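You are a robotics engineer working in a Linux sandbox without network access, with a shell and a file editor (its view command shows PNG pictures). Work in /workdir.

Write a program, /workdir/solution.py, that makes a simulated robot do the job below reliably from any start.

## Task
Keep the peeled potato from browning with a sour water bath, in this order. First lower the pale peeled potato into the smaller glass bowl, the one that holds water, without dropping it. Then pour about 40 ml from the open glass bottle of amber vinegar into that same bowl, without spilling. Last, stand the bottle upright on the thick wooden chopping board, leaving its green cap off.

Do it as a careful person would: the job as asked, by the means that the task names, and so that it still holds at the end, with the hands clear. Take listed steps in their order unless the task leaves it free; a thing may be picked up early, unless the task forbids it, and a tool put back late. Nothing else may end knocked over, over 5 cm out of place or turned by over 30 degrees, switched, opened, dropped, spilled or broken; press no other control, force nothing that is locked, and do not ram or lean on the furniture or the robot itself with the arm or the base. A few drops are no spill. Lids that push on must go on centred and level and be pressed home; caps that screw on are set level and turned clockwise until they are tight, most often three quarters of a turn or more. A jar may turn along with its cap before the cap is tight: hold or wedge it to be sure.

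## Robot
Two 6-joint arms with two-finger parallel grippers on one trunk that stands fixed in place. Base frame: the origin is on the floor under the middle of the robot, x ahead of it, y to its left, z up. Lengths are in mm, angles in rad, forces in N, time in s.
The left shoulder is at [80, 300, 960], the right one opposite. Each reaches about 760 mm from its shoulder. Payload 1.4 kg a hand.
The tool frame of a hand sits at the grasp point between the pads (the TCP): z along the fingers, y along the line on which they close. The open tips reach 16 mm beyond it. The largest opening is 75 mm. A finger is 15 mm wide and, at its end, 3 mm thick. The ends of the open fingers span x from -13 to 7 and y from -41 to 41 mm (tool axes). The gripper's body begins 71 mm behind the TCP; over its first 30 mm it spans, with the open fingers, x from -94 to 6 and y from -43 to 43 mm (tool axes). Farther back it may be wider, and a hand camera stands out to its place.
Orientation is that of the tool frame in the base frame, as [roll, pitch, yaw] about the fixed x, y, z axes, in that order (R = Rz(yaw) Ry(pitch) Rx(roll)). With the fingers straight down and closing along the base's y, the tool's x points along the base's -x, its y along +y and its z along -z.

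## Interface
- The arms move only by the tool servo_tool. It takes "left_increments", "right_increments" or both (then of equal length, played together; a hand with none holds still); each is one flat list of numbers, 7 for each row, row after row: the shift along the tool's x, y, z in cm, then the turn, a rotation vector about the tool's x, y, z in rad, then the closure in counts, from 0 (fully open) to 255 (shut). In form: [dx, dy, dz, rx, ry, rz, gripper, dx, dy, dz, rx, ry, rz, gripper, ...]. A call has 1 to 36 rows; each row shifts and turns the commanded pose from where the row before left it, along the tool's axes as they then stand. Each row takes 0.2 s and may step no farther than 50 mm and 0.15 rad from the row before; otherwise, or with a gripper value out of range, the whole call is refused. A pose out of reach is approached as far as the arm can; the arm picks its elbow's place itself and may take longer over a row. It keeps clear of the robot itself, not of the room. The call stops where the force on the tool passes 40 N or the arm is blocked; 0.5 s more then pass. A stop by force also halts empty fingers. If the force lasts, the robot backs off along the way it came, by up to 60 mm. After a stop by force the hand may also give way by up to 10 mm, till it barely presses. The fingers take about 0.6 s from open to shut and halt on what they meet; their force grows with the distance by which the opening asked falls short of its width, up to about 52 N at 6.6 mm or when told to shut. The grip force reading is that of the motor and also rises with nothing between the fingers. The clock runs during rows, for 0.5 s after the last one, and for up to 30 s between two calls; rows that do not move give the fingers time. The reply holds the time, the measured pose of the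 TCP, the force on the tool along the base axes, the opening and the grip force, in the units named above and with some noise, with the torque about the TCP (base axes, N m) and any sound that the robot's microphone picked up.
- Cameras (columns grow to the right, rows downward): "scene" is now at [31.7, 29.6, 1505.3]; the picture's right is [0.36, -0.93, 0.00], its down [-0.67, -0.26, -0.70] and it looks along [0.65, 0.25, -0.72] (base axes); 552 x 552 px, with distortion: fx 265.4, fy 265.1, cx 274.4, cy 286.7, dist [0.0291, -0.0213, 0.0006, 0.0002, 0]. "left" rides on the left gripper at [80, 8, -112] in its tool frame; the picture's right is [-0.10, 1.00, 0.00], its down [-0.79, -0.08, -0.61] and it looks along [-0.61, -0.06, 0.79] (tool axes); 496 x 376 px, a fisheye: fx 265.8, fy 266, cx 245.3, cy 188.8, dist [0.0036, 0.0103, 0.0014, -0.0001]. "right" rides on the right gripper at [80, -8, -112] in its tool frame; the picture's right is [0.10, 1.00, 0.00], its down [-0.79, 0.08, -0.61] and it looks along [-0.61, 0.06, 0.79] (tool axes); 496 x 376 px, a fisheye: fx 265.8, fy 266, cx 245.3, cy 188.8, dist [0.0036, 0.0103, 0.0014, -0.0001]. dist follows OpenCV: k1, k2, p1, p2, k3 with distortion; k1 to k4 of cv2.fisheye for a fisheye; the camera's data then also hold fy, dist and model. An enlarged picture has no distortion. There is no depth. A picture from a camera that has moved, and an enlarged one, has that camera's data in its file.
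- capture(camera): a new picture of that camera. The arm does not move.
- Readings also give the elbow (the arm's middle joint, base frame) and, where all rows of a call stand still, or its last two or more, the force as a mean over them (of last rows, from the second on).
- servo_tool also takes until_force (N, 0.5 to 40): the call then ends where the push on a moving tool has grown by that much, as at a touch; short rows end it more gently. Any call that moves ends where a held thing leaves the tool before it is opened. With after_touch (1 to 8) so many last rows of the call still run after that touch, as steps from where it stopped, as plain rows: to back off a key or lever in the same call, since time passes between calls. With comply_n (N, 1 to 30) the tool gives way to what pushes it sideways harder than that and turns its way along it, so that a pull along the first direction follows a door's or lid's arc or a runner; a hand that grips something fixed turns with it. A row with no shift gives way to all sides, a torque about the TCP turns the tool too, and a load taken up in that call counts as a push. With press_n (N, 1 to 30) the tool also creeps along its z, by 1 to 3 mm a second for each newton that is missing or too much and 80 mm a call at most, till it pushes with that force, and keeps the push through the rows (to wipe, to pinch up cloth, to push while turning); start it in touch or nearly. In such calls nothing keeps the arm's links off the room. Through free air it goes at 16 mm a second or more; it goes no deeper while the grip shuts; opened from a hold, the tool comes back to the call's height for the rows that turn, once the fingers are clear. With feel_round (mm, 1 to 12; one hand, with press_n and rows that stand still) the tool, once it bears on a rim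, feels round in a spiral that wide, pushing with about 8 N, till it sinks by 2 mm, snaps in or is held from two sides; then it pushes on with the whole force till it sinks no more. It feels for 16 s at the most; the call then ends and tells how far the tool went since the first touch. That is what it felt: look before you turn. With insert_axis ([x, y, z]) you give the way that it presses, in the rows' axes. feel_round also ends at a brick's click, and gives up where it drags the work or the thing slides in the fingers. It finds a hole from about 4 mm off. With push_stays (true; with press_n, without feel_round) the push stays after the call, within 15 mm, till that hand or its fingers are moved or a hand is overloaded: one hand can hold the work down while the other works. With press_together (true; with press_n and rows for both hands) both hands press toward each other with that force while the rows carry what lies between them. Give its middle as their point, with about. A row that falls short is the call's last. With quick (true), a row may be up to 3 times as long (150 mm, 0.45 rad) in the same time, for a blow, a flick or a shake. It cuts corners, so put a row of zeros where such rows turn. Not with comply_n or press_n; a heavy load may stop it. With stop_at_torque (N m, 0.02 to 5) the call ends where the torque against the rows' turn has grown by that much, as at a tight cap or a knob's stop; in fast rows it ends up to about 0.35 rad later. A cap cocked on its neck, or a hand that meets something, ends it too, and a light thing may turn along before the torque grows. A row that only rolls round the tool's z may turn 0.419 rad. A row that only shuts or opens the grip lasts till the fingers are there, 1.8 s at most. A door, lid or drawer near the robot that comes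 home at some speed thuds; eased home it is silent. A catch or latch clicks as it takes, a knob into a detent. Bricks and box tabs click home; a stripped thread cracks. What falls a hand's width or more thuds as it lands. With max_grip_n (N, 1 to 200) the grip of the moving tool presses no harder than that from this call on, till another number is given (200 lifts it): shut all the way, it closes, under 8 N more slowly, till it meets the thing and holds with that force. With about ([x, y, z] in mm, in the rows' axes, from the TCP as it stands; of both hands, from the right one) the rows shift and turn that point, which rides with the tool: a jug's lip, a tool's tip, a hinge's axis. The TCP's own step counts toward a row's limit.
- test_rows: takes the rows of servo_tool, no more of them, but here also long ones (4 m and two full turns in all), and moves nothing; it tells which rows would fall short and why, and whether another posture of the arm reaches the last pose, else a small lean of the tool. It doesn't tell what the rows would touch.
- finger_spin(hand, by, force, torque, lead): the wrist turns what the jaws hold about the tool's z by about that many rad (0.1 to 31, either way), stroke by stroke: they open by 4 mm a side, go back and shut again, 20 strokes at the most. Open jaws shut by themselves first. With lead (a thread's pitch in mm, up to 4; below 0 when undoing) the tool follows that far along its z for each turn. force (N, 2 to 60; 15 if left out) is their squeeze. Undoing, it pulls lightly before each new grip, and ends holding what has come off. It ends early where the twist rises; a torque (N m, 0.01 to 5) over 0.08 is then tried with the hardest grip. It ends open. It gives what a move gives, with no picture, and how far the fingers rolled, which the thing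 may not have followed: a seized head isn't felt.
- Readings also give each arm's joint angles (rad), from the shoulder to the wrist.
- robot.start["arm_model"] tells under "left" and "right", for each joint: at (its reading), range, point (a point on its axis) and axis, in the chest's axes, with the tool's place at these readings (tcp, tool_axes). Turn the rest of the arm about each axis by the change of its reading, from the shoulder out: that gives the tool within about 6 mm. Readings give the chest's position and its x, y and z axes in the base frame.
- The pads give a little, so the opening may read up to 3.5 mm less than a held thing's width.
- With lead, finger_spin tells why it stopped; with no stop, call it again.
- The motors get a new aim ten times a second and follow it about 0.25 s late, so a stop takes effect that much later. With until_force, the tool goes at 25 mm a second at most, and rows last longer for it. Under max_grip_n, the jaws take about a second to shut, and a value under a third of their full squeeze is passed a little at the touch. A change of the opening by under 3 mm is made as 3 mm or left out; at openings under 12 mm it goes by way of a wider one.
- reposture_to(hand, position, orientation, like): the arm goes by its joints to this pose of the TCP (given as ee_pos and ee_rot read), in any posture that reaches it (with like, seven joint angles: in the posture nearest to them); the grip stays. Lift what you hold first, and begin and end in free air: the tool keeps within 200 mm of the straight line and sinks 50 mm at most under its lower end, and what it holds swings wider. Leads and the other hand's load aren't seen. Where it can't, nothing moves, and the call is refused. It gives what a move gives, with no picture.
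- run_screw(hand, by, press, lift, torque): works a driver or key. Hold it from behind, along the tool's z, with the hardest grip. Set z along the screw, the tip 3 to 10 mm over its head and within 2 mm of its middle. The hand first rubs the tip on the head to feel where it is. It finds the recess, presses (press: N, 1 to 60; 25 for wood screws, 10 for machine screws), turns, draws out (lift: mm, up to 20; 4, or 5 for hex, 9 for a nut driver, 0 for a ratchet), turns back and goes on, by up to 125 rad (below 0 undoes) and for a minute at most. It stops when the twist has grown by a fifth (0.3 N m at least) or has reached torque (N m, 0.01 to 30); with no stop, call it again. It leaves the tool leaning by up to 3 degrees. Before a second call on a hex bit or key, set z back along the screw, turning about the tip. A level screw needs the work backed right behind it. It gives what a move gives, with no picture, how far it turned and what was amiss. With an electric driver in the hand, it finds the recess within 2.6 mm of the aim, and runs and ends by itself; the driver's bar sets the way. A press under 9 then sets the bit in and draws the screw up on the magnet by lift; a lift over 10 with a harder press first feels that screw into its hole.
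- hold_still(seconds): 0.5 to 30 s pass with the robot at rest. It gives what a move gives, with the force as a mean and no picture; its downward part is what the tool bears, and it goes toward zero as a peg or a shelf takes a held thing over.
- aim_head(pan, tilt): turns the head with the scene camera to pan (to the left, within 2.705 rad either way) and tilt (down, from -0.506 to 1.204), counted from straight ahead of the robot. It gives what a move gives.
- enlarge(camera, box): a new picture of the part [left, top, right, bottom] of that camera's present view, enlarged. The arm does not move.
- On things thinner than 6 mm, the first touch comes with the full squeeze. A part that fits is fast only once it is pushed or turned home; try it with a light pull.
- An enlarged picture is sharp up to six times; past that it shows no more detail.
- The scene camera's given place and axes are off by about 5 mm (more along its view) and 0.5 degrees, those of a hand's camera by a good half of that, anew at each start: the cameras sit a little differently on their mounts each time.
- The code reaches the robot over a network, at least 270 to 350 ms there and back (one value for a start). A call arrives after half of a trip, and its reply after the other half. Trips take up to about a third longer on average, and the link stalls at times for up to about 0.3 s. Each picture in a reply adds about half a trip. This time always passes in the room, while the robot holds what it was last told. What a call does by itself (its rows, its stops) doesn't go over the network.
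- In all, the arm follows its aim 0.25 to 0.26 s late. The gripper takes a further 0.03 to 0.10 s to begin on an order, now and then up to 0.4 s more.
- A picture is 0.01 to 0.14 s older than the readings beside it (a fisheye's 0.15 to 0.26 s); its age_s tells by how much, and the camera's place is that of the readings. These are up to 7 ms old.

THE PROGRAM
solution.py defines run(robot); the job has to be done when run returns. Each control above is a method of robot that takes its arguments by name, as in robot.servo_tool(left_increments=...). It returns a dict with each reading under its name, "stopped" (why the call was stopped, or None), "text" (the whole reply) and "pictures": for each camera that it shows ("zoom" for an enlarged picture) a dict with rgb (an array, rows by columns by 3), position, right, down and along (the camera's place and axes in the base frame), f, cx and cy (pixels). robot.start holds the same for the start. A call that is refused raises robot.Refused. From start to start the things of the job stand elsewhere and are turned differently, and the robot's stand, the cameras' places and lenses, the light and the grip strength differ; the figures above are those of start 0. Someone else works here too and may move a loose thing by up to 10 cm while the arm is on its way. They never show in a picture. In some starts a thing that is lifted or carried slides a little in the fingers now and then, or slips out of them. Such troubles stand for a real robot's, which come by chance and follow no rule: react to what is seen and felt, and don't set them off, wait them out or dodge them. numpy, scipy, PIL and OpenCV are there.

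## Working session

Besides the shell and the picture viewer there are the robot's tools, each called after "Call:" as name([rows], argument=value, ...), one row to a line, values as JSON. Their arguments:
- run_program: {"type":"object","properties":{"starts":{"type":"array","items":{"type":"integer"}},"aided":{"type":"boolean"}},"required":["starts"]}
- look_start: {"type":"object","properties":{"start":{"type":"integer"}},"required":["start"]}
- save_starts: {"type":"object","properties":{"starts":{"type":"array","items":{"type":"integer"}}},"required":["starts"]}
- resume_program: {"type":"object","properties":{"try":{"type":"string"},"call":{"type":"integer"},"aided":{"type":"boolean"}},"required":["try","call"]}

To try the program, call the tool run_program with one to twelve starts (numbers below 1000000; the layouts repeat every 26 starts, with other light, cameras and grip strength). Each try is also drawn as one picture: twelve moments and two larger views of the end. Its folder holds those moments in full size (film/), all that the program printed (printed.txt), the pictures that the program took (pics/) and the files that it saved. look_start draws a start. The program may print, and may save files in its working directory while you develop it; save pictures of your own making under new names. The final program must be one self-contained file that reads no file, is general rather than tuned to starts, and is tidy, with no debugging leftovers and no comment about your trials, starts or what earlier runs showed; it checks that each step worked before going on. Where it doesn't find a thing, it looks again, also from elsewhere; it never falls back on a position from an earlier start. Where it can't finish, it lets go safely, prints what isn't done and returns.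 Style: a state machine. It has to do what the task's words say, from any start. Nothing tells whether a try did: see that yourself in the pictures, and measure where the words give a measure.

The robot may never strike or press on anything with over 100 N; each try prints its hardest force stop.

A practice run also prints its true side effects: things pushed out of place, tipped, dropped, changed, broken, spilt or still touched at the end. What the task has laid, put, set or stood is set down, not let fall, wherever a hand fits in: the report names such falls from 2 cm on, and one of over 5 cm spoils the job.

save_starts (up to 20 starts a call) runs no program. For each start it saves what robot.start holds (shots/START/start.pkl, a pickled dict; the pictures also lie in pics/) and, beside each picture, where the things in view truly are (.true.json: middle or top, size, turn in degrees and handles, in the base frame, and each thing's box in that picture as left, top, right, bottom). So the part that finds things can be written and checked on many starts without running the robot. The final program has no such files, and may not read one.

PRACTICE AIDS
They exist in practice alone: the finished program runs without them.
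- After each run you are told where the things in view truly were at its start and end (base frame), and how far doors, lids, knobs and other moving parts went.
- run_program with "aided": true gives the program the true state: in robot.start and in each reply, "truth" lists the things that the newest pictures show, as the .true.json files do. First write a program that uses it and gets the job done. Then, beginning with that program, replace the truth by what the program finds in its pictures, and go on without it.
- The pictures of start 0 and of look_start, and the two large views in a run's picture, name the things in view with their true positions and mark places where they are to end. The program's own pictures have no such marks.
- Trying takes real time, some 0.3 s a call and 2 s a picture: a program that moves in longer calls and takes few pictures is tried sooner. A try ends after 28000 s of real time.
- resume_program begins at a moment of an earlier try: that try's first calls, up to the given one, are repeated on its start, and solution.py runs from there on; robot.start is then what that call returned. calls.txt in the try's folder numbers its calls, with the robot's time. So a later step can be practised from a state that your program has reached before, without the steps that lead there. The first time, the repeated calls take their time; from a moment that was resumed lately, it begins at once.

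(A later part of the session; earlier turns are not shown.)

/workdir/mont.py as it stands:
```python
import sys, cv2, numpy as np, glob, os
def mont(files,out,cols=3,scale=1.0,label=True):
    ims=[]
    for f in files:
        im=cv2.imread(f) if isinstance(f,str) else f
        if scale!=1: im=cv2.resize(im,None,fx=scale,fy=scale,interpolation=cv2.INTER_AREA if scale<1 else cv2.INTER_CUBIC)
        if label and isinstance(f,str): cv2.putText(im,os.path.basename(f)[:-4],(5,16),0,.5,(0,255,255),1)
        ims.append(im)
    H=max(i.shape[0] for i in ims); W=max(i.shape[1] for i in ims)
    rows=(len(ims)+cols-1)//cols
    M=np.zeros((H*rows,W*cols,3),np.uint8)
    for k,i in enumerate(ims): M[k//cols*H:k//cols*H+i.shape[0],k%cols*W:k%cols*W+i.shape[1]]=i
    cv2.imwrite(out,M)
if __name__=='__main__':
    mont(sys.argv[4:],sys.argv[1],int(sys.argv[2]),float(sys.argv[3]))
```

```bash
cd /workdir && cat src/f_plan.py
```

```text
# ---------------------------------------------------------------- planning

class Scene:
    """What is known of the table."""

    def __init__(self):
        self.board = self.bowl = self.potato = self.bottle = None
        self.overview = self.open_wood = None

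    def things(self):
        return [thing for thing in (self.bowl, self.potato, self.bottle) if thing]

    def distance(self, points, but=None):
        """Distance to the table, to the things on it, and to its ends, where the other kitchenware stands."""
        ahead, left = np.moveaxis(((points - self.board.centre) @ self.board.axes)[..., :2], -1, 0)
        table = np.maximum(points[..., 2] - TABLE_TOP, -BOARD_HALF[0] - 40.0 - ahead)
        between_ends = np.minimum(BOARD_HALF[1] + 40.0 - left, points[..., 1] + 460.0)
        ends = np.maximum.reduce([between_ends, points[..., 2] - TABLE_TOP - 160.0, 330.0 - points[..., 0]])
        others = [thing.distance(points) for thing in self.things() + [self.board] if thing is not but]
        return np.minimum.reduce([table, ends] + others)


def hand_balls(opening):
    """Balls (x, y, z, radius; tool axes) that hold the fingers, the gripper's body and the camera."""
    h = opening / 2
    side = np.array([[4, h + 1, 14, 4], [-5, h + 1, 14, 4], [0, h + 5, -15, 9], [-26, h + 5, -15, 10], [-42, h + 7, -36, 15],
                     [-4, h + 11, -58, 18], [-40, h + 11, -58, 18], [-75, h + 11, -60, 18],
                     [-4, 31, -84, 21], [-44, 31, -84, 21], [-84, 31, -84, 21], [83, 6, -122, 24]], float)
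    middle = [[-44, 0, -115, 38], [-44, 0, -150, 38], [10, 0, -122, 16], [45, 0, -122, 16]]
    return np.vstack([side, side * [1, -1, 1, 1], middle])


class Planner:
    """Searches poses and routes for one arm that keep within its joints' travel and clear of the scene."""

    UNFIT = 100.0

    def __init__(self, offsets, scene):
        self.offsets, self.kinematics, self.scene = offsets, offsets.kinematics, scene
        self.reserved = []  # balls (middles, radii) that the other arm takes up

    def angles(self, p, R):
        return self.kinematics.angles(p - self.offsets.values[6:], R)

    def body(self, angles, balls):
        """Middles and radii of balls that hold the forearm and wrist, with those that ride on the hand."""
        joints, axes, (p, R) = self.kinematics.chain(angles)
        elbow, knuckle, wrist = (joints[..., k, :] for k in (2, 3, 4))
        arm = np.stack([elbow, (3 * elbow + knuckle) / 4, (elbow + knuckle) / 2, (elbow + 3 * knuckle) / 4,
                        knuckle, wrist, wrist + 65.0 * axes[..., 4, :]], -2)
        points = np.concatenate([p[..., None, :] + balls[:, :3] @ np.swapaxes(R, -1, -2), arm], -2)
        return points + self.offsets.values[6:], np.append(balls[:, 3], [50.0, 45.0, 45.0, 45.0, 52.0, 45.0, 45.0])

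    def clearance(self, angles, balls, but=None):
        """The least gap between the arm and the scene or the robot's trunk."""
        points, radii = self.body(angles, balls)
        trunk = np.hypot(over(points[..., 0], 100.0), over(np.abs(points[..., 1]), 170.0))[..., :len(balls)]
        gaps = [self.scene.distance(points, but) - radii, trunk - balls[:, 3]]
        for middles, sizes in self.reserved:
            apart = cdist(points.reshape(-1, 3), middles) - sizes
            gaps.append(apart.min(-1).reshape(points.shape[:-1]) - radii)
        return np.concatenate(gaps, -1).min(-1)

    def strain(self, poses, balls, but=None, gap=12.0):
        """Cost of batches of poses: it grows near the joints' ends and under the wanted gap."""
        angles = np.stack([self.angles(*pose) for pose in poses])
        room, clear = self.offsets.room(angles).min(0), self.clearance(angles, balls, but).min(0)
        return (3.0 * (over(0.2, room) / 0.16) ** 2 + 3.0 * (over(gap, clear) / gap) ** 2
                + self.UNFIT * ((room < 0.04) | (clear < 0.0)))

    def search(self, cost, bounds):
        """The parameters within bounds that cost least, and that cost; None where nothing fits."""
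        low, high = np.array(bounds, float).T
        trials = np.random.default_rng(0).uniform(low, high, (2000, len(low)))
        found = [climb(lambda t: -cost(np.clip(t, low, high)), start, (high - low) / 10, 8, 60)
                 for start in trials[np.argsort(cost(trials))[:3]]]
        best, score = max(found, key=lambda f: f[1])
        log('plan', np.round(np.clip(best, low, high), 2).tolist(), -score)  # DEV
        return (np.clip(best, low, high), -score) if -score < self.UNFIT / 2 else None

    def route(self, start, goal, balls, but=None, upright=None):
        """Poses from start to goal by the joints, bending round what is in the way; None if there is no way."""
        a, b = self.angles(*start), self.angles(*goal)
        t = np.linspace(0, 1, 25)[:, None]
        bumps = np.hstack([4 * t * (1 - t) ** 3 * 2.37, 4 * t ** 3 * (1 - t) * 2.37])
        ends = np.stack([a, b])
        wanted = np.interp(t[:, 0], [0, 0.3, 0.7, 1], np.insert(np.minimum(self.clearance(ends, balls, but), 25.0), 1, [25, 25]))
        least_room = min(0.04, self.offsets.room(ends).min())

        def paths(bends):
            return a + (b - a) * t + bumps @ bends.reshape(-1, 2, 6)

        def cost(bends):
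            path = paths(bends)
            clear = self.clearance(path, balls, but)
            total = (over(wanted, clear) ** 2).mean(-1) / 10.0 + 4.0 * (bends ** 2).sum(-1)
            total += self.UNFIT * (clear < np.minimum(wanted - 2.0, 4.0)).any(-1)
            total += 2000.0 * over(least_room, self.offsets.room(path)).max(-1)
            if upright is not None:
                standing = (self.kinematics.chain(path)[2][1] @ upright)[..., 2]
                total += 500.0 * over(standing[:, [0, -1]].min() - 0.1, standing).max(-1)
            return total

        bends = np.zeros(12)
        for spread in (0.12, 0.25, 0.5):
            if cost(bends[None])[0] > (0.3 if spread < 0.2 else 20.0):
                bends = climb(lambda trials: -cost(trials), bends, np.full(12, spread), 8, 60)[0]
        log('route', cost(bends[None])[0], np.abs(bends).max())  # DEV
        if cost(bends[None])[0] >= self.UNFIT:
            return None
        p, R = self.kinematics.chain(paths(bends)[0])[2]
        return list(zip(p[1:-1] + self.offsets.values[6:], R[1:-1])) + [goal]

    def leaned(self, p, R, more):
        """Batches of poses with the fingers leaning more outward, as a wrist needs it higher up."""
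        return p, turn(more[..., None] * unit(np.cross(p - self.kinematics.base, UP))) @ R

    def board_view(self, camera):
        """A pose well clear of everything, from which the hand camera looks steeply on open wood."""
        scene = self.scene
        wood = level_grid(scene.board.centre, 180.0, 60.0).reshape(-1, 3)
        wood = wood[scene.bowl.distance(wood + 40.0 * UP) > 15.0]

        def view(trials):
            return trials[..., :3], hand_axes(*trials.T[3:])

        def cost(trials):
            p, R = view(trials)
            pixels = camera.project((wood - p[:, None]) @ R)
            steep = -unit(wood - (p + R @ camera.origin)[:, None])[..., 2]
            seen = (steep * camera.shows(pixels, 20) * (pixels[..., 1] < 230)).mean(-1)
            return self.strain([(p, R)], hand_balls(75.0) + [0, 0, 0, 35.0], gap=20.0) - 10.0 * seen + trials[:, 5] ** 2

        found = self.search(cost, [(280, 450), (-200, 400), (1040, 1160), (-1.2, 1.2), (0.1, 1.0), (-1.2, 1.2)])
        return found and view(found[0])

    def potato_grasp(self):
        """Poses for a grasp across the potato's long axis: short of it, on it, and lifted."""
        potato = self.scene.potato

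        def poses(trials):
            side, skew, pitch, tilt, short, more = trials.T
            R = euler_axes(potato.yaw + np.pi * (side > 0) + skew, pitch, tilt)
            p = potato.centre - short[..., None] * R[..., 2]
            return [self.leaned(p - 60.0 * R[..., 2] + 15.0 * UP, R, more / 2), (p, R), self.leaned(p + (BOWL_HEIGHT + 20.0) * UP, R, more)]

        def cost(trials):
            before, grasp, lifted = poses(trials)
            return (self.strain([grasp], hand_balls(75.0), potato, 5.0) + self.strain([before, lifted], hand_balls(75.0), potato)
                    + ((trials[:, 1:] / [0.15, 0.7, 0.3, 8.0, 0.3]) ** 2).sum(-1))

        found = self.search(cost, [(-1, 1), (-0.45, 0.45), (-1.2, 1.2), (-0.6, 0.6), (-3, 9), (0, 0.6)])
        return found and poses(found[0])

    def potato_release(self, held, opening):
        """Poses that lay the held potato (given in tool axes) into the bowl: above it, and on its floor."""
        def poses(trials):
            R = euler_axes(*trials.T[:3])
            height = BOWL_FLOOR + np.linalg.norm((R @ held.axes)[..., 2, :] * POTATO_HALF, axis=-1)
            p = self.scene.bowl.foot + np.stack([trials[..., 3], trials[..., 4], height], -1) - R @ held.centre
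            return [self.leaned(p + (BOWL_HEIGHT + 20.0) * UP, R, trials[..., 5]), (p, R)]

        def cost(trials):
            above, lying = poses(trials)
            slope = (lying[1] @ held.axes)[:, 2, 0]
            midway = self.leaned(lying[0] + 40.0 * UP, lying[1], 0.4 * trials[:, 5])
            return (self.strain([above, midway, lying], hand_balls(opening), self.scene.potato)
                    + (slope / 0.25) ** 2 + ((trials[:, 3:] / [14.0, 14.0, 0.3]) ** 2).sum(-1))

        found = self.search(cost, [(-np.pi, np.pi), (-1.1, 1.1), (-0.8, 0.8), (-16, 16), (-16, 16), (0, 0.5)])
        return found and poses(found[0])

    def bottle_grasp(self):
        """The hand's axes, and the height on the bottle, for a grasp on its body from the side."""
        bottle = self.scene.bottle
        way = bottle.foot - self.kinematics.base

        def grasp(trials):
            return hand_axes(math.atan2(way[1], way[0]) + trials[..., 0], trials[..., 1]), trials[..., 2]

        def cost(trials):
            poses = [beside(bottle, *grasp(trials), back, up) for back, up in ((0, 0), (60, 0), (140, 35), (35, 60), (110, 150))]
            usual = (((trials - [0.0, rad(67.0), 90.0]) / [0.5, 0.06, 6.0]) ** 2).sum(-1)
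            return self.strain(poses, hand_balls(75.0), bottle, 20.0) + usual

        found = self.search(cost, [(-1.2, 1.2), (rad(60.0), rad(76.0)), (86.0, 112.0)])
        return grasp(found[0]) if found and found[1] < 6.0 else None

    def pour(self, held, tilts):
        """A way to tip the held bottle over the bowl from its left: a function from the tilt to the hand's pose."""
        level = upright_axes(held)
        pivot = held.at(100.0)

        def pose(trials, tilt):
            azimuth, aside, inset, height = trials.T
            way = heading(azimuth - np.pi / 2 + aside)
            place = self.scene.bowl.rim + height[..., None] * UP - way * (inset[..., None] + BOTTLE_HEIGHT - 100.0)
            R = turn(tilt * np.cross(UP, way)) @ turn(azimuth[..., None] * UP) @ level
            return place - R @ pivot, R

        def cost(trials):
            balls = np.vstack([hand_balls(2 * BOTTLE_RADIUS), held.balls()])
            return (self.strain([pose(trials, tilt) for tilt in tilts], balls, gap=15.0)
                    + (((trials - [0.0, 0.0, 15.0, 30.0]) / [0.4, 0.25, 10.0, 40.0]) ** 2).sum(-1))

        found = self.search(cost, [(-1.0, 0.8), (-0.6, 0.6), (0, 35), (30, 130)])
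        return found and (lambda tilt: pose(found[0], tilt))

    def bottle_show(self, held, tilt, azimuth):
        """A pose beside the bowl that leans the held bottle forward, so that its liquid shows above the label."""
        level = upright_axes(held)

        def pose(trials):
            way = heading(trials[..., 3] + trials[..., 4])
            R = turn(tilt * np.cross(UP, way)) @ turn(trials[..., 3:4] * UP) @ level
            return self.scene.bowl.rim + trials[..., :3] - R @ held.at(130.0), R

        def cost(trials):
            return (self.strain([pose(trials)], np.vstack([hand_balls(2 * BOTTLE_RADIUS), held.balls()]), gap=35.0)
                    + (((trials - [-30.0, 130.0, 90.0, azimuth, 0.0]) / [100.0, 60.0, 50.0, 0.12, 0.15]) ** 2).sum(-1))

        found = self.search(cost, [(-170, 100), (0, 200), (50, 160), (-0.9, 0.5), (-0.8, 0.8)])
        return found and pose(found[0])

    def watch(self, camera, bottle, holder):
        """A pose from which the hand camera has a level side view of the leaning bottle, past the hand that holds it."""
        middle = bottle.at(120.0)
        side = unit(np.cross(bottle.axis, UP))
        closing = holder[1][:, 1] * np.sign(holder[1][:, 1] @ side)

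        def pose(trials):
            R = hand_axes(*trials.T[3:])
            return middle + trials[..., :3] - R @ camera.origin, R

        def cost(trials):
            p, R = pose(trials)
            pixel = camera.project(((middle - p)[:, None] @ R)[:, 0])
            distance, sight = np.linalg.norm(trials[:, :3], axis=-1), unit(-trials[:, :3])
            return (self.strain([(p, R)], hand_balls(75.0), gap=45.0) + (((pixel - [245.0, 95.0]) / [40.0, 12.0]) ** 2).sum(-1)
                    + ((distance - 350.0) / 50.0) ** 2 + ((sight[:, 2] - 0.04) / 0.02) ** 2
                    + (np.linalg.norm(sight + unit(side + closing), axis=-1) / 0.15) ** 2)

        found = self.search(cost, [(-200, 100), (-460, -250), (-40, 10), (0.3, 2.0), (0.7, 1.8), (-1.2, 1.2)])
        return found and pose(found[0])

    def bottle_stand(self, held, unfit):
        """Poses that stand the held bottle and draw back from it; unfit gives the cost of places for its foot."""
        level, board = upright_axes(held), self.scene.board

        def poses(trials):
            foot = board.put(board.centre + trials * [1, 1, 0])
            way = foot - self.kinematics.base
            azimuth = np.arctan2(way[..., 1], way[..., 0]) + trials[..., 2]
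            R = turn(azimuth[..., None] * UP) @ level
            return [(foot - R @ held.foot - back * heading(azimuth) + up * UP, R) for back, up in ((0, 0), (65, 12), (105, 45))]

        def cost(trials):
            p, R = poses(trials)[0]
            carried = self.strain([(p + 50.0 * UP, R)], np.vstack([hand_balls(2 * BOTTLE_RADIUS), held.balls()]), gap=40.0)
            return (carried + self.strain(poses(trials), hand_balls(75.0), gap=20.0) + unfit(p + R @ held.foot)
                    + (trials[:, 2] / 0.5) ** 2)

        found = self.search(cost, [(-170, 220), (-480, 220), (-1.2, 1.2)])
        return found and poses(found[0])


def beside(bottle, R, height, back=0.0, up=0.0):
    """The pose that grasps a standing bottle at that height, drawn back level and raised."""
    return bottle.foot + np.multiply.outer(height + up, UP) + 5.0 * R[..., 2] - back * unit(R[..., 2] * [1, 1, 0]), R


def upright_axes(held):
    """The hand's axes with the held bottle upright and the fingers toward the base's x."""
    left = unit(np.cross(held.axis, UP))
    return np.array([np.cross(left, held.axis), left, held.axis])
```

```bash
cd /workdir && cat src/d_vision.py src/e_register.py; cat dv.py
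```

```text
# ---------------------------------------------------------------- finding things in pictures

BOWL_SEEN, POTATO_SEEN, RING_SEEN, OUTLINE_SEEN, LEVEL_SEEN = 0.5, 0.25, 0.2, 0.5, 0.15


def log_colours(view, blur):
    return np.log(cv2.GaussianBlur(view.rgb.astype(np.float32), (0, 0), blur) + 10.0)


def level_grid(centre, half, step, yaw=0.0):
    """A square grid of points on a level plane."""
    offsets = np.arange(-half, half + step / 2, step)
    x, y = np.meshgrid(offsets, offsets, indexing="ij")
    return centre + np.stack([x, y, 0 * x], -1) @ turn(UP * yaw).T


def covered(view, things, margin):
    """Mask of the pixels that the things take up."""
    mask = np.zeros((view.height, view.width), np.uint8)
    for thing in things:
        pixels = np.clip(view.project(thing.hull()), -2000, 2000)
        cv2.fillConvexPoly(mask, cv2.convexHull(np.round(pixels).astype(np.int32)), 1)
    return cv2.dilate(mask, np.ones((2 * margin + 1,) * 2, np.uint8)) > 0


def climb(score, start, steps, rounds=9, batch=120):
    """Shrinking random search for the highest score of a batch-wise function."""
    random = np.random.default_rng(0)
    best, steps = np.array(start, float), np.array(steps, float)
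    for _ in range(rounds):
        trials = np.vstack([best, best + random.normal(size=(batch, len(best))) * steps])
        scores = score(trials)
        best, steps = trials[scores.argmax()], steps * 0.68
    return best, float(scores.max())


def find_board(view):
    """The board: the patch of its size that is most orange against what lies around it."""
    rgb = cv2.GaussianBlur(view.rgb.astype(np.float32), (0, 0), 0.8)
    orange = rgb[..., 0] - rgb[..., 2]
    step, best = 5.0, (0.0, None)
    inner = tuple(int(2 * h / step) | 1 for h in BOARD_HALF)
    outer = tuple(n + 10 for n in inner)
    share = np.prod(inner) / np.prod(outer)
    for yaw in rad(np.arange(-30, 31, 5)):
        grid = level_grid(np.array([600.0, 100.0, BOARD_TOP]), 650.0, step, yaw)
        pixels = view.project(grid)
        top = sample(orange, pixels)
        inside = ndimage.uniform_filter(top, inner)
        around = (ndimage.uniform_filter(top, outer) - share * inside) / (1 - share)
        in_view = ndimage.uniform_filter(view.shows(pixels).astype(np.float32), outer, mode="constant") > 0.97
        peak = np.unravel_index(((inside - around) * in_view).argmax(), top.shape)
        contrast = (inside - around)[peak] * in_view[peak]
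        if contrast > best[0]:
            best = (contrast, (*grid[peak][:2], yaw), contrast / inside[peak])
    log('find board', best)  # DEV
    return Board(*best[1]) if best[1] and best[2] > 0.25 else None


def refine_board(view, board):
    """Lay the board's outline on the edges where its top is brighter than what lies beyond."""
    red = log_colours(view, 0.8)[..., 0].copy()
    along = np.linspace(-0.9, 0.9, 40)
    normals = np.repeat([[1.0, 0], [-1, 0], [0, 1], [0, -1]], len(along), axis=0)
    edge = (normals + np.tile(along, 4)[:, None] * normals[:, ::-1]) * BOARD_HALF

    def score(trials):
        axes = Rotation.from_rotvec(trials[:, 2:] * UP).as_matrix()[:, :, :2]
        centres = np.column_stack([trials[:, :2], np.full(len(trials), BOARD_TOP)])
        inner, outer = (sample(red, view.project(centres[:, None] + (edge + s * normals) @ axes.transpose(0, 2, 1)))
                        for s in (-5.0, 5.0))
        return np.tanh(inner - outer).mean(-1)

    start = (*board.centre[:2], turn_vector(board.axes)[2])
    best, quality = climb(score, start, (12.0, 12.0, 0.04))
    log('board', best, quality)  # DEV
    return Board(*best) if quality > 0.2 else None


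def find_bowl(view, near, reach, hidden):
    """The water bowl, by the thin dark and bright lines that its rim draws, and how clearly it shows."""
    colours, free = log_colours(view, 0.6).mean(-1), (~hidden).astype(np.float32)
    ring = circle(np.zeros(3), 1.0, 144)
    rim_radius, rim_level = BOWL_RADIUS - 2.0, BOARD_TOP + BOWL_HEIGHT - 1.5

    def score(trials):
        centres = np.column_stack([trials, np.full(len(trials), rim_level)])
        bands = np.stack([sample(colours, view.project(centres[:, None] + ring * (rim_radius + s)))
                          for s in (-3.0, -1.5, 0.0, 1.5, 3.0)])
        bands = bands.reshape(5, len(trials), -1, 4).mean(-1)
        pixels = view.project(centres[:, None] + ring[1::4] * rim_radius)
        usable = sample(free, pixels) * view.shows(pixels, 3)
        lines = np.tanh(np.abs(np.diff(bands, 2, axis=0)).mean(0) / 0.12)
        return (lines * usable).sum(-1) / np.maximum(usable.sum(-1), 14.0)

    trials = level_grid(near, reach, 3.0).reshape(-1, 3)[:, :2]
    scores = np.concatenate([score(part) for part in np.array_split(trials, len(trials) // 1000 + 1)])
    best, quality = climb(score, trials[scores.argmax()], (1.5, 1.5), 4, 40)
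    log('bowl', best, quality, np.median(scores))  # DEV
    return Bowl(np.append(best, BOARD_TOP)), quality


def paleness(view, board):
    """For each pixel, how far its colour leans from the board's wood toward the yellow of peeled potato."""
    colours = log_colours(view, 1.0)
    pixels = view.project(level_grid(board.centre, 200.0, 8.0)).reshape(-1, 2)
    wood = sample(colours, pixels[view.shows(pixels)]) if view.shows(pixels).sum() > 40 else colours.reshape(-1, 3)
    wood = np.median(wood[wood[:, 0] > np.percentile(wood[:, 0], 90) - 0.7], axis=0)
    red, green, blue = np.moveaxis(colours - wood, -1, 0)
    pale = (green - red) - 0.25 * (blue - red)
    return np.where((green > -1.0) & (green - red < 0.5), pale, 0.0).astype(np.float32)


class PotatoFinder:
    """Scores poses of the lying potato in one picture, by how pale its outline's inside is against the outside."""

    ANGLES = np.linspace(0, 2 * np.pi, 48, endpoint=False)

    def __init__(self, view, board, hidden=None):
        self.view, self.board = view, board
        self.colours = log_colours(view, 0.8)
        self.pale = np.clip(paleness(view, board), 0.0, 0.14) / 0.14
        self.free = np.ones(self.pale.shape, np.float32) if hidden is None else (~hidden).astype(np.float32)

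    def outline(self, centres, axes, sizes):
        """Points (size, pose, angle) where the line of sight grazes the potato, grown about its middle."""
        eye = np.einsum("nji,nj->ni", axes, self.view.origin - centres) / POTATO_HALF
        square = dot(eye, eye)[:, None]
        u = unit(np.cross(eye, [1.0, 0.013, 0.007]))
        v = unit(np.cross(eye, u))
        around = np.cos(self.ANGLES)[:, None] * u[:, None] + np.sin(self.ANGLES)[:, None] * v[:, None]
        ball = (eye / square)[:, None] + np.sqrt(np.maximum(1 - 1 / square, 0))[:, None] * around
        return centres[:, None] + np.multiply.outer(sizes, (ball * POTATO_HALF) @ axes.transpose(0, 2, 1))

    def lying(self, trials):
        return self.board.put(trials) + POTATO_HALF[2] * UP, turn(trials[:, 2:] * UP)

    def score(self, centres, axes):
        pixels = self.view.project(self.outline(centres, axes, np.array([0.3, 0.65, 0.9, 1.1, 1.3])))
        usable = sample(self.free, pixels) * self.view.shows(pixels, 1)
        pale = sample(self.pale, pixels)
        inside = (pale[:3] * usable[:3]).sum((0, 2)) / (usable[:3].sum((0, 2)) + 6.0)
        outside = (pale[3:] * usable[3:]).sum((0, 2)) / (usable[3:].sum((0, 2)) + 1.0)
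        step = sample(self.colours, pixels[2]) - sample(self.colours, pixels[3])
        both = usable[2] * usable[3]
        edge = (np.tanh(np.linalg.norm(step, axis=-1) / 0.4) * both).sum(-1) / (both.sum(-1) + 2.0)
        return (inside - outside) * np.minimum(both.mean(-1) / 0.6, 1.0), edge

    def search(self, near, reach):
        """The potato within reach of a place, and how clearly it shows."""
        def merit(trials):
            contrast, edge = self.score(*self.lying(trials))
            return contrast * (0.5 + edge)

        places = level_grid(near, reach, 6.0).reshape(-1, 3)
        middles = self.view.project(self.lying(places)[0])
        pale = sample(cv2.GaussianBlur(self.pale * self.free, (0, 0), 4.0), middles) * self.view.shows(middles)
        places = places[np.argsort(-pale)[:900]]
        trials = np.vstack([places * [1, 1, 0] + yaw * UP for yaw in np.arange(6) * np.pi / 6])
        best = climb(merit, trials[merit(trials).argmax()], (4.0, 4.0, 0.2), 8, 60)[0]
        centres, axes = self.lying(best[None])
        contrast, edge = self.score(centres, axes)
        log('potato', best, contrast[0], edge[0])  # DEV
        return Potato(centres[0], axes[0]), float(contrast[0])


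class BottleFinder:
    """Scores bottle poses in one picture, by the glass's outline and the green ring on the neck."""

    HEIGHTS = np.linspace(8.0, 208.0, 80)
    RUN = 5

    def __init__(self, view, hidden=None):
        self.view = view
        self.colours = log_colours(view, 0.7)
        self.green = np.clip(self.colours[..., 1] - self.colours[..., 0] + 0.05, 0.0, 0.45) / 0.45
        self.free = np.ones(self.green.shape, np.float32) if hidden is None else (~hidden).astype(np.float32)

    def _frame(self, feet, axes):
        """For each pose: the camera's height along the axis, its distance, the ways toward it and across."""
        to_camera = self.view.origin - feet
        height = (to_camera * axes).sum(-1, keepdims=True)
        toward = to_camera - height * axes
        distance = np.linalg.norm(toward, axis=-1, keepdims=True)
        return height, distance, toward / distance, np.cross(axes, toward / distance)

    def outline(self, feet, axes):
        """Points (pose, side, height) where the line of sight grazes the glass."""
        height, distance, toward, across = self._frame(feet, axes)
        z = self.HEIGHTS
        r, slope = bottle_radius(z), (bottle_radius(z + 3) - bottle_radius(z - 3)) / 6
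        sine = np.clip((r + slope * (height - z)) / distance, -0.98, 0.98)
        middle = feet[:, None] + z[:, None] * axes[:, None] + (r * sine)[..., None] * toward[:, None]
        half = (r * np.sqrt(1 - sine ** 2))[..., None] * across[:, None]
        return np.stack([middle - half, middle + half], 1)

    def arc(self, feet, axes, z, radius, angles):
        """Points on the near side of a circle round the bottle."""
        _, _, toward, across = self._frame(feet, axes)
        around = np.cos(angles)[:, None] * toward[:, None] + np.sin(angles)[:, None] * across[:, None]
        return (feet + z * axes)[:, None] + radius * around

    def _usable(self, pixels):
        return sample(self.free, pixels) * self.view.shows(pixels, 1)

    def _edges(self, points):
        pixels = self.view.project(points)
        normal = unit(np.gradient(pixels, axis=-2))[..., ::-1] * [1, -1]
        step = sample(self.colours, pixels + normal) - sample(self.colours, pixels - normal)
        runs = step.reshape(len(points), -1, self.RUN, 3).mean(2)
        usable = self._usable(pixels).reshape(len(points), -1, self.RUN).min(-1)
        strength = np.sqrt(np.linalg.norm(runs, axis=-1) / 0.5)
        return (np.tanh(strength) * usable + 0.4 * (1 - usable)).mean(-1)

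    def ring_score(self, feet, axes):
        pixels = [self.view.project(self.arc(feet, axes, RING_HEIGHT + rise, RING_RADIUS - 0.5, np.linspace(-1.3, 1.3, 11)))
                  for rise in (-5.5, 0.0, 4.5)]
        below, on, above = (sample(self.green, p) for p in pixels)
        return ((on - 0.5 * (below + above)) * self._usable(pixels[1])).mean(-1)

    def outline_score(self, feet, axes):
        return self._edges(self.outline(feet, axes))

    def base_score(self, feet, axes):
        return self._edges(self.arc(feet, axes, 1.5, 30.8, np.linspace(-1.1, 1.1, 20)))

    def search(self, feet):
        """The standing place, of those given, that fits best, and how well the ring and the outline fit."""
        ring = np.concatenate([self.ring_score(part, UP + 0 * part) for part in np.array_split(feet, len(feet) // 5000 + 1)])
        feet = feet[np.argsort(-ring)[:60]]
        start = feet[(self.ring_score(feet, UP + 0 * feet) + self.outline_score(feet, UP + 0 * feet)).argmax()]
        return self.fit(Bottle(start), 2.0, 0.01)

    def fit(self, guess, shift, tilt, depth=1.0):
        """The pose near the guess that fits best. It may be off by shift (mm) and tilt (rad), in depth by a share of that."""
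        toward, across = (way[0] for way in self._frame(guess.foot[None], guess.axis[None])[2:])
        ways = np.array([guess.axis, across, toward])
        spread = np.array([shift, shift, shift * depth, tilt, tilt * depth])
        pivot = 120.0

        def poses(trials):
            axes = unit(guess.axis + trials[:, 3:] @ ways[1:])
            return guess.at(pivot) + trials[:, :3] @ ways - pivot * axes, axes

        def score(trials):
            feet, axes = poses(trials)
            return (self.outline_score(feet, axes) + 0.5 * self.ring_score(feet, axes)
                    + 0.1 * self.base_score(feet, axes) - 0.004 * ((trials / spread) ** 2).sum(-1))

        trials = np.random.default_rng(1).normal(size=(2000, 5)) * spread
        starts = trials[np.argsort(-score(trials))[:3]]
        best = max((climb(score, start, spread * 0.3) for start in starts), key=lambda found: found[1])[0]
        feet, axes = poses(climb(score, best, np.minimum(spread * 0.2, [1, 1, 1, 0.008, 0.008]), 7)[0][None])
        return Bottle(feet[0], axes[0]), float(self.ring_score(feet, axes)[0]), float(self.outline_score(feet, axes)[0])


def find_level(view, bottle):
    """The height on a leaning bottle's axis at which the liquid's surface lies, and how clearly it shows."""
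    colours = log_colours(view, 0.7)
    low = unit(bottle.axis * bottle.axis[2] - UP)
    near = np.cross(bottle.axis, low)
    near *= np.sign(near @ (view.origin - bottle.foot))
    levels, share = np.arange(85.0, 175.0, 0.2), np.linspace(0.2, 0.8, 24)
    slope = math.tan(bottle.tilt)
    z = levels[:, None] + 0 * share
    for _ in range(8):
        radius = bottle_radius(z) - BOTTLE_WALL
        z = levels[:, None] + slope * share * radius
    around = share[:, None] * low + np.sqrt(1 - share ** 2)[:, None] * near
    line = bottle.foot + z[..., None] * bottle.axis + radius[..., None] * around
    usable = np.clip((z - LABEL_TOP - 3.0) / 2.0, 0.0, 1.0)

    def step(reach):
        red, _, blue = np.moveaxis(sample(colours, view.project(line + reach * UP))
                                   - sample(colours, view.project(line - reach * UP)), -1, 0)
        return (np.tanh(np.minimum(blue, blue - red) / 0.5) * usable).sum(-1) / (usable.sum(-1) + 2.0)

    scores = step(0.7) + step(1.5) + step(3.0)
    peak = scores.argmax()
    weights = over(step(0.7), 0.3 * step(0.7)[peak]) * (np.abs(levels - levels[peak]) < 2.5)
    log('level', levels[peak], scores[peak] / 3, scores[np.abs(levels - levels[peak]) > 6].max() / 3)  # DEV
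    return float(weights @ levels / max(weights.sum(), 1e-9)), float(scores[peak] / 3.0)


def local_contrast(brightness, mask):
    """Fine pattern of brightness within a mask, free of the light's level."""
    weight = mask.astype(np.float32)
    values = np.log(brightness.astype(np.float32) + 8.0) * weight

    def blur(sigma):
        return cv2.GaussianBlur(values, (0, 0), sigma) / (cv2.GaussianBlur(weight, (0, 0), sigma) + 1e-4)

    return (blur(1.0) - blur(9.0)) * weight


def match_patches(expected, usable, seen, reach, half=16):
    """Pixels of the expected picture, and where their surroundings are found in the seen one."""
    padded = np.pad(seen, reach + half)
    share = ndimage.uniform_filter(usable.astype(np.float32), 2 * half + 1, mode="constant")
    places = np.argwhere(share[::12, ::12] > 0.9) * 12
    places = places[(places >= half).all(1) & (places < np.array(seen.shape) - half).all(1)]
    pairs = []
    for y, x in places[::len(places) // 200 + 1]:
        fit = cv2.matchTemplate(padded[y:y + 2 * (reach + half) + 1, x:x + 2 * (reach + half) + 1],
                                expected[y - half:y + half + 1, x - half:x + half + 1], cv2.TM_CCOEFF_NORMED)
        j, i = np.unravel_index(fit.argmax(), fit.shape)
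        if fit[j, i] > 0.5 and 0 < i < 2 * reach and 0 < j < 2 * reach:
            dx, dy = (0.5 * (a - c) / (a - 2 * b + c - 1e-9) for a, b, c in (fit[j, i - 1:i + 2], fit[j - 1:j + 2, i]))
            pairs.append((x, y, x + i - reach + dx, y + j - reach + dy))
    pairs = np.array(pairs, float).reshape(-1, 4)
    return pairs[:, :2], pairs[:, 2:]


def locate_camera(view, scene):
    """Shift and turn of a hand camera that lay the board's grain on that in the head camera's overview."""
    pixels = np.stack(np.meshgrid(np.arange(view.width), np.arange(view.height)), -1).astype(float)
    rays = view.rays(pixels) @ view.axes
    rgb = view.rgb.astype(np.float32)
    seen = local_contrast(rgb[..., 1], (rgb[..., 0] > 1.25 * rgb[..., 2] + 5) & (rgb[..., 0] > 50))
    overview, board, things = scene.overview, scene.board, scene.things()
    spread = np.array([15.0] * 3 + [0.08] * 3)
    placed = view
    for reach, tolerance in ((56, 5.0), (12, 2.5), (5, 1.5)):
        ways = rays @ placed.axes.T
        points = placed.origin + ways * ((BOARD_TOP - placed.origin[2]) / np.minimum(ways[..., 2:], -1e-3))
        above = overview.project(points)
        usable = ((ways[..., 2] < -0.22) & (board.outside(points) < 0) & overview.shows(above)
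                  & (sample(scene.open_wood, above) > 0.5) & ~covered(placed, things, 4))
        expected = local_contrast(sample(overview.rgb[..., 1].astype(np.float32), above), usable)
        source, found = match_patches(expected, usable, seen, reach)
        if len(source) < 10:
            return None
        points, ways = placed.on_level(source, BOARD_TOP), view.rays(found) @ view.axes
        agreeing = cv2.solvePnPRansac(points, ways[:, :2] / ways[:, 2:], np.eye(3), None, iterationsCount=500,
                                      reprojectionError=tolerance / view.focal[0], flags=cv2.SOLVEPNP_AP3P)[3]
        if agreeing is None or len(agreeing) < 10:
            return None
        points, found = points[agreeing[:, 0]], found[agreeing[:, 0]]

        def misfit(x):
            moved = view.nudged(*np.split(x * spread, 2))
            return np.append((moved.project(points) - found).ravel(), x)

        fit = least_squares(misfit, np.zeros(6), loss="soft_l1")
        shift, spin = np.split(fit.x * spread, 2)
        placed = view.nudged(shift, spin)
    log('locate', len(source), len(points), np.std(fit.fun), shift, deg(spin))  # DEV
    if len(points) < 20 or np.abs(fit.x).max() > 3.5:
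        return None
    slopes = fit.jac[:-6] / spread
    covariance = 4.0 * np.linalg.inv(slopes.T @ slopes) + np.diag([1.0] * 3 + [0.004] * 3) ** 2
    return shift, spin, np.linalg.inv(covariance)


FINGER_EDGES = np.array([[[-37.9, 37.0, -33.3], [-3.5, 36.4, 13.9]], [[6.6, 37.1, 15.1], [5.5, 41.0, -50.7]],
                         [[7.0, 39.8, 15.7], [6.9, 44.8, -12.0]], [[6.9, 44.8, -12.0], [14.0, 55.1, -57.7]]])


def mount_shift(view):
    """How far a hand camera (placed in tool axes) sits from its given place, by where it sees the open fingers."""
    brightness = log_colours(view, 0.8).mean(-1)
    edges = np.moveaxis(np.linspace(FINGER_EDGES[:, 0], FINGER_EDGES[:, 1], 14)[1:-1], 0, 1)
    edges = np.concatenate([edges, edges * [1, -1, 1]])

    def score(trials):
        pixels = view.project(edges - trials[:, None, None])
        normal = unit(np.gradient(pixels, axis=-2))[..., ::-1] * [1, -1]
        step = sample(brightness, pixels + normal) - sample(brightness, pixels - normal)
        return np.tanh(np.sqrt(np.abs(step.reshape(len(trials), -1, 4).mean(-1)) / 0.5)).mean(-1)

    trials = np.random.default_rng(0).normal(size=(2500, 3)) * 4.0
    shift, quality = climb(score, trials[score(trials).argmax()], (1.5, 1.5, 1.5), 7, 60)
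    log('mount', shift, quality)  # DEV
    return shift


def own_fingers(view, arm):
    """Mask of what a hand's own fingers and gripper cover in its camera's picture."""
    h = arm.opening / 2
    finger = np.array([[8, h - 1, 17], [-7, h - 1, 17], [8, h + 5, 17], [8, h + 24, -55], [8, h - 1, -70], [-62, h - 1, -70]])
    rack = np.array([[x, y, z] for x in (8.0, -90.0) for y in (-60.0, 0.0, 60.0) for z in (-65.0, -100.0)])
    mask = np.zeros((view.height, view.width), np.uint8)
    p, R = arm.pose
    for part in (finger, finger * [1, -1, 1], rack):
        pixels = np.clip(view.project(p + part @ R.T), -3000, 3000)
        cv2.fillConvexPoly(mask, cv2.convexHull(np.round(pixels).astype(np.int32)), 1)
    return mask > 0
import sys, glob, pickle, os, json, time
for _f in sorted(glob.glob('/workdir/src/[a-w]_*.py')): exec(compile(open(_f).read(),_f,'exec'))
from mont import mont
np.set_printoptions(precision=1,suppress=True,linewidth=200)
def log(*a): pass
def keep(*a): pass
def ld(f): return pickle.load(open(f,'rb'))
def vw(r): return View(list(r['pictures'].values())[0])
def tr(r): return {t['name']:t for t in r['truth']}
def bgr(v,s=1): 
    im=v.rgb[...,::-1].copy()
    return im if s==1 else cv2.resize(im,None,fx=s,fy=s,interpolation=cv2.INTER_CUBIC)
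def draw(im,v,P,col=(0,255,255),s=1,closed=False,dots=False):
    q=(v.project(P)+.5)*s-.5
    if dots:
        for a in q.reshape(-1,2):
            if np.abs(a).max()<5000: cv2.circle(im,(int(a[0]*16),int(a[1]*16)),20,col,-1,cv2.LINE_AA,4)
    else: cv2.polylines(im,[np.clip(q*16,-1e6,1e6).astype(np.int32)],closed,col,1,cv2.LINE_AA,4)
def circ(c,r,n=60):
    a=np.linspace(0,2*np.pi,n); return np.asarray(c,float)+r*np.c_[np.cos(a),np.sin(a),0*a]
def kv(run,n):
    d=ld(glob.glob(f'/workdir/runs/{run}/k{n:03d}_*')[0]); v=View.__new__(View); v.__dict__.update(d['view']); v.d=d; return v
def drawb(im,v,b,col=(0,255,255),s=1):
    F=BottleFinder(v); o=F.outline(b.foot[None],b.axis[None])[0]
    for k in (0,1): draw(im,v,o[k][::2],col,s,dots=True)
    draw(im,v,F.arc(b.foot[None],b.axis[None],RING_HEIGHT,RING_RADIUS,np.linspace(-1.5,1.5,9))[0],col,s,dots=True)
    draw(im,v,F.arc(b.foot[None],b.axis[None],1.5,30.8,np.linspace(-1.5,1.5,9))[0],col,s,dots=True)
```

Call:
run_program(starts=[2])

```text
start 2: the program ran to its end; ended at 296 s after 134 calls; force stops 0; side effects: none; picture: runs/012_start2/film.png
truly, at the start (base frame, mm): peeled potato middle [572.0, 62.0, 983.0], turned 0.0 degrees; glass water bowl middle [590.0, 218.0, 1003.0], turned 90.0 degrees; vinegar bottle middle [526.0, -140.0, 1038.0], turned -116.0 degrees; chopping board middle [590.0, 228.0, 940.0], turned 90.0 degrees; woven placemat middle [609.0, -202.0, 921.0], its own corners [[849.0, -398.0, 921.0], [849.0, -7.0, 921.0], [369.0, -8.0, 921.0], [372.0, -396.0, 921.0]], 100% lying open; lid middle [650.0, -180.0, 929.0], turned 90.0 degrees; potato middle [575.0, 607.0, 997.0], turned 33.0 degrees; potato middle [602.0, 555.0, 1008.0], turned -175.0 degrees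; potato middle [577.0, 670.0, 976.0], turned 84.0 degrees; saucepan lid middle [492.0, -652.0, 1035.0], turned -70.0 degrees; saucepan middle [520.0, -730.0, 969.0], turned -70.0 degrees; woven placemat middle [609.0, 664.0, 921.0], its own corners [[849.0, 469.0, 921.0], [849.0, 859.0, 921.0], [369.0, 859.0, 921.0], [369.0, 469.0, 921.0]], 100% lying open; large glass bowl middle [642.0, 634.0, 979.0], turned 90.0 degrees
truly, at the end (base frame, mm): glass water bowl middle [590.0, 218.0, 1003.0], turned 90.0 degrees; vinegar bottle middle [440.0, 363.0, 1076.0], turned -74.0 degrees; chopping board middle [591.0, 228.0, 940.0], turned 90.0 degrees; saucepan lid middle [492.0, -652.0, 1035.0], turned -70.0 degrees; saucepan middle [520.0, -730.0, 969.0], turned -70.0 degrees; potato middle [575.0, 607.0, 997.0], turned 33.0 degrees; potato middle [602.0, 555.0, 1008.0], turned -175.0 degrees; potato middle [577.0, 670.0, 976.0], turned 84.0 degrees; woven placemat middle [609.0, 664.0, 921.0], its own corners [[849.0, 469.0, 921.0], [849.0, 859.0, 921.0], [369.0, 859.0, 921.0], [369.0, 469.0, 921.0]], 100% lying open; large glass bowl middle [642.0, 634.0, 979.0], turned 90.0 degrees; potato middle [675.0, 566.0, 992.0], turned 46.0 degrees; potato middle [653.0, 656.0, 1003.0], turned -178.0 degrees; potato middle [622.0, 723.0, 1022.0], turned -175.0 degrees
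Setback: the potato is not where it was
Setback: the potato is not where it was
Done (42 ml poured).
```

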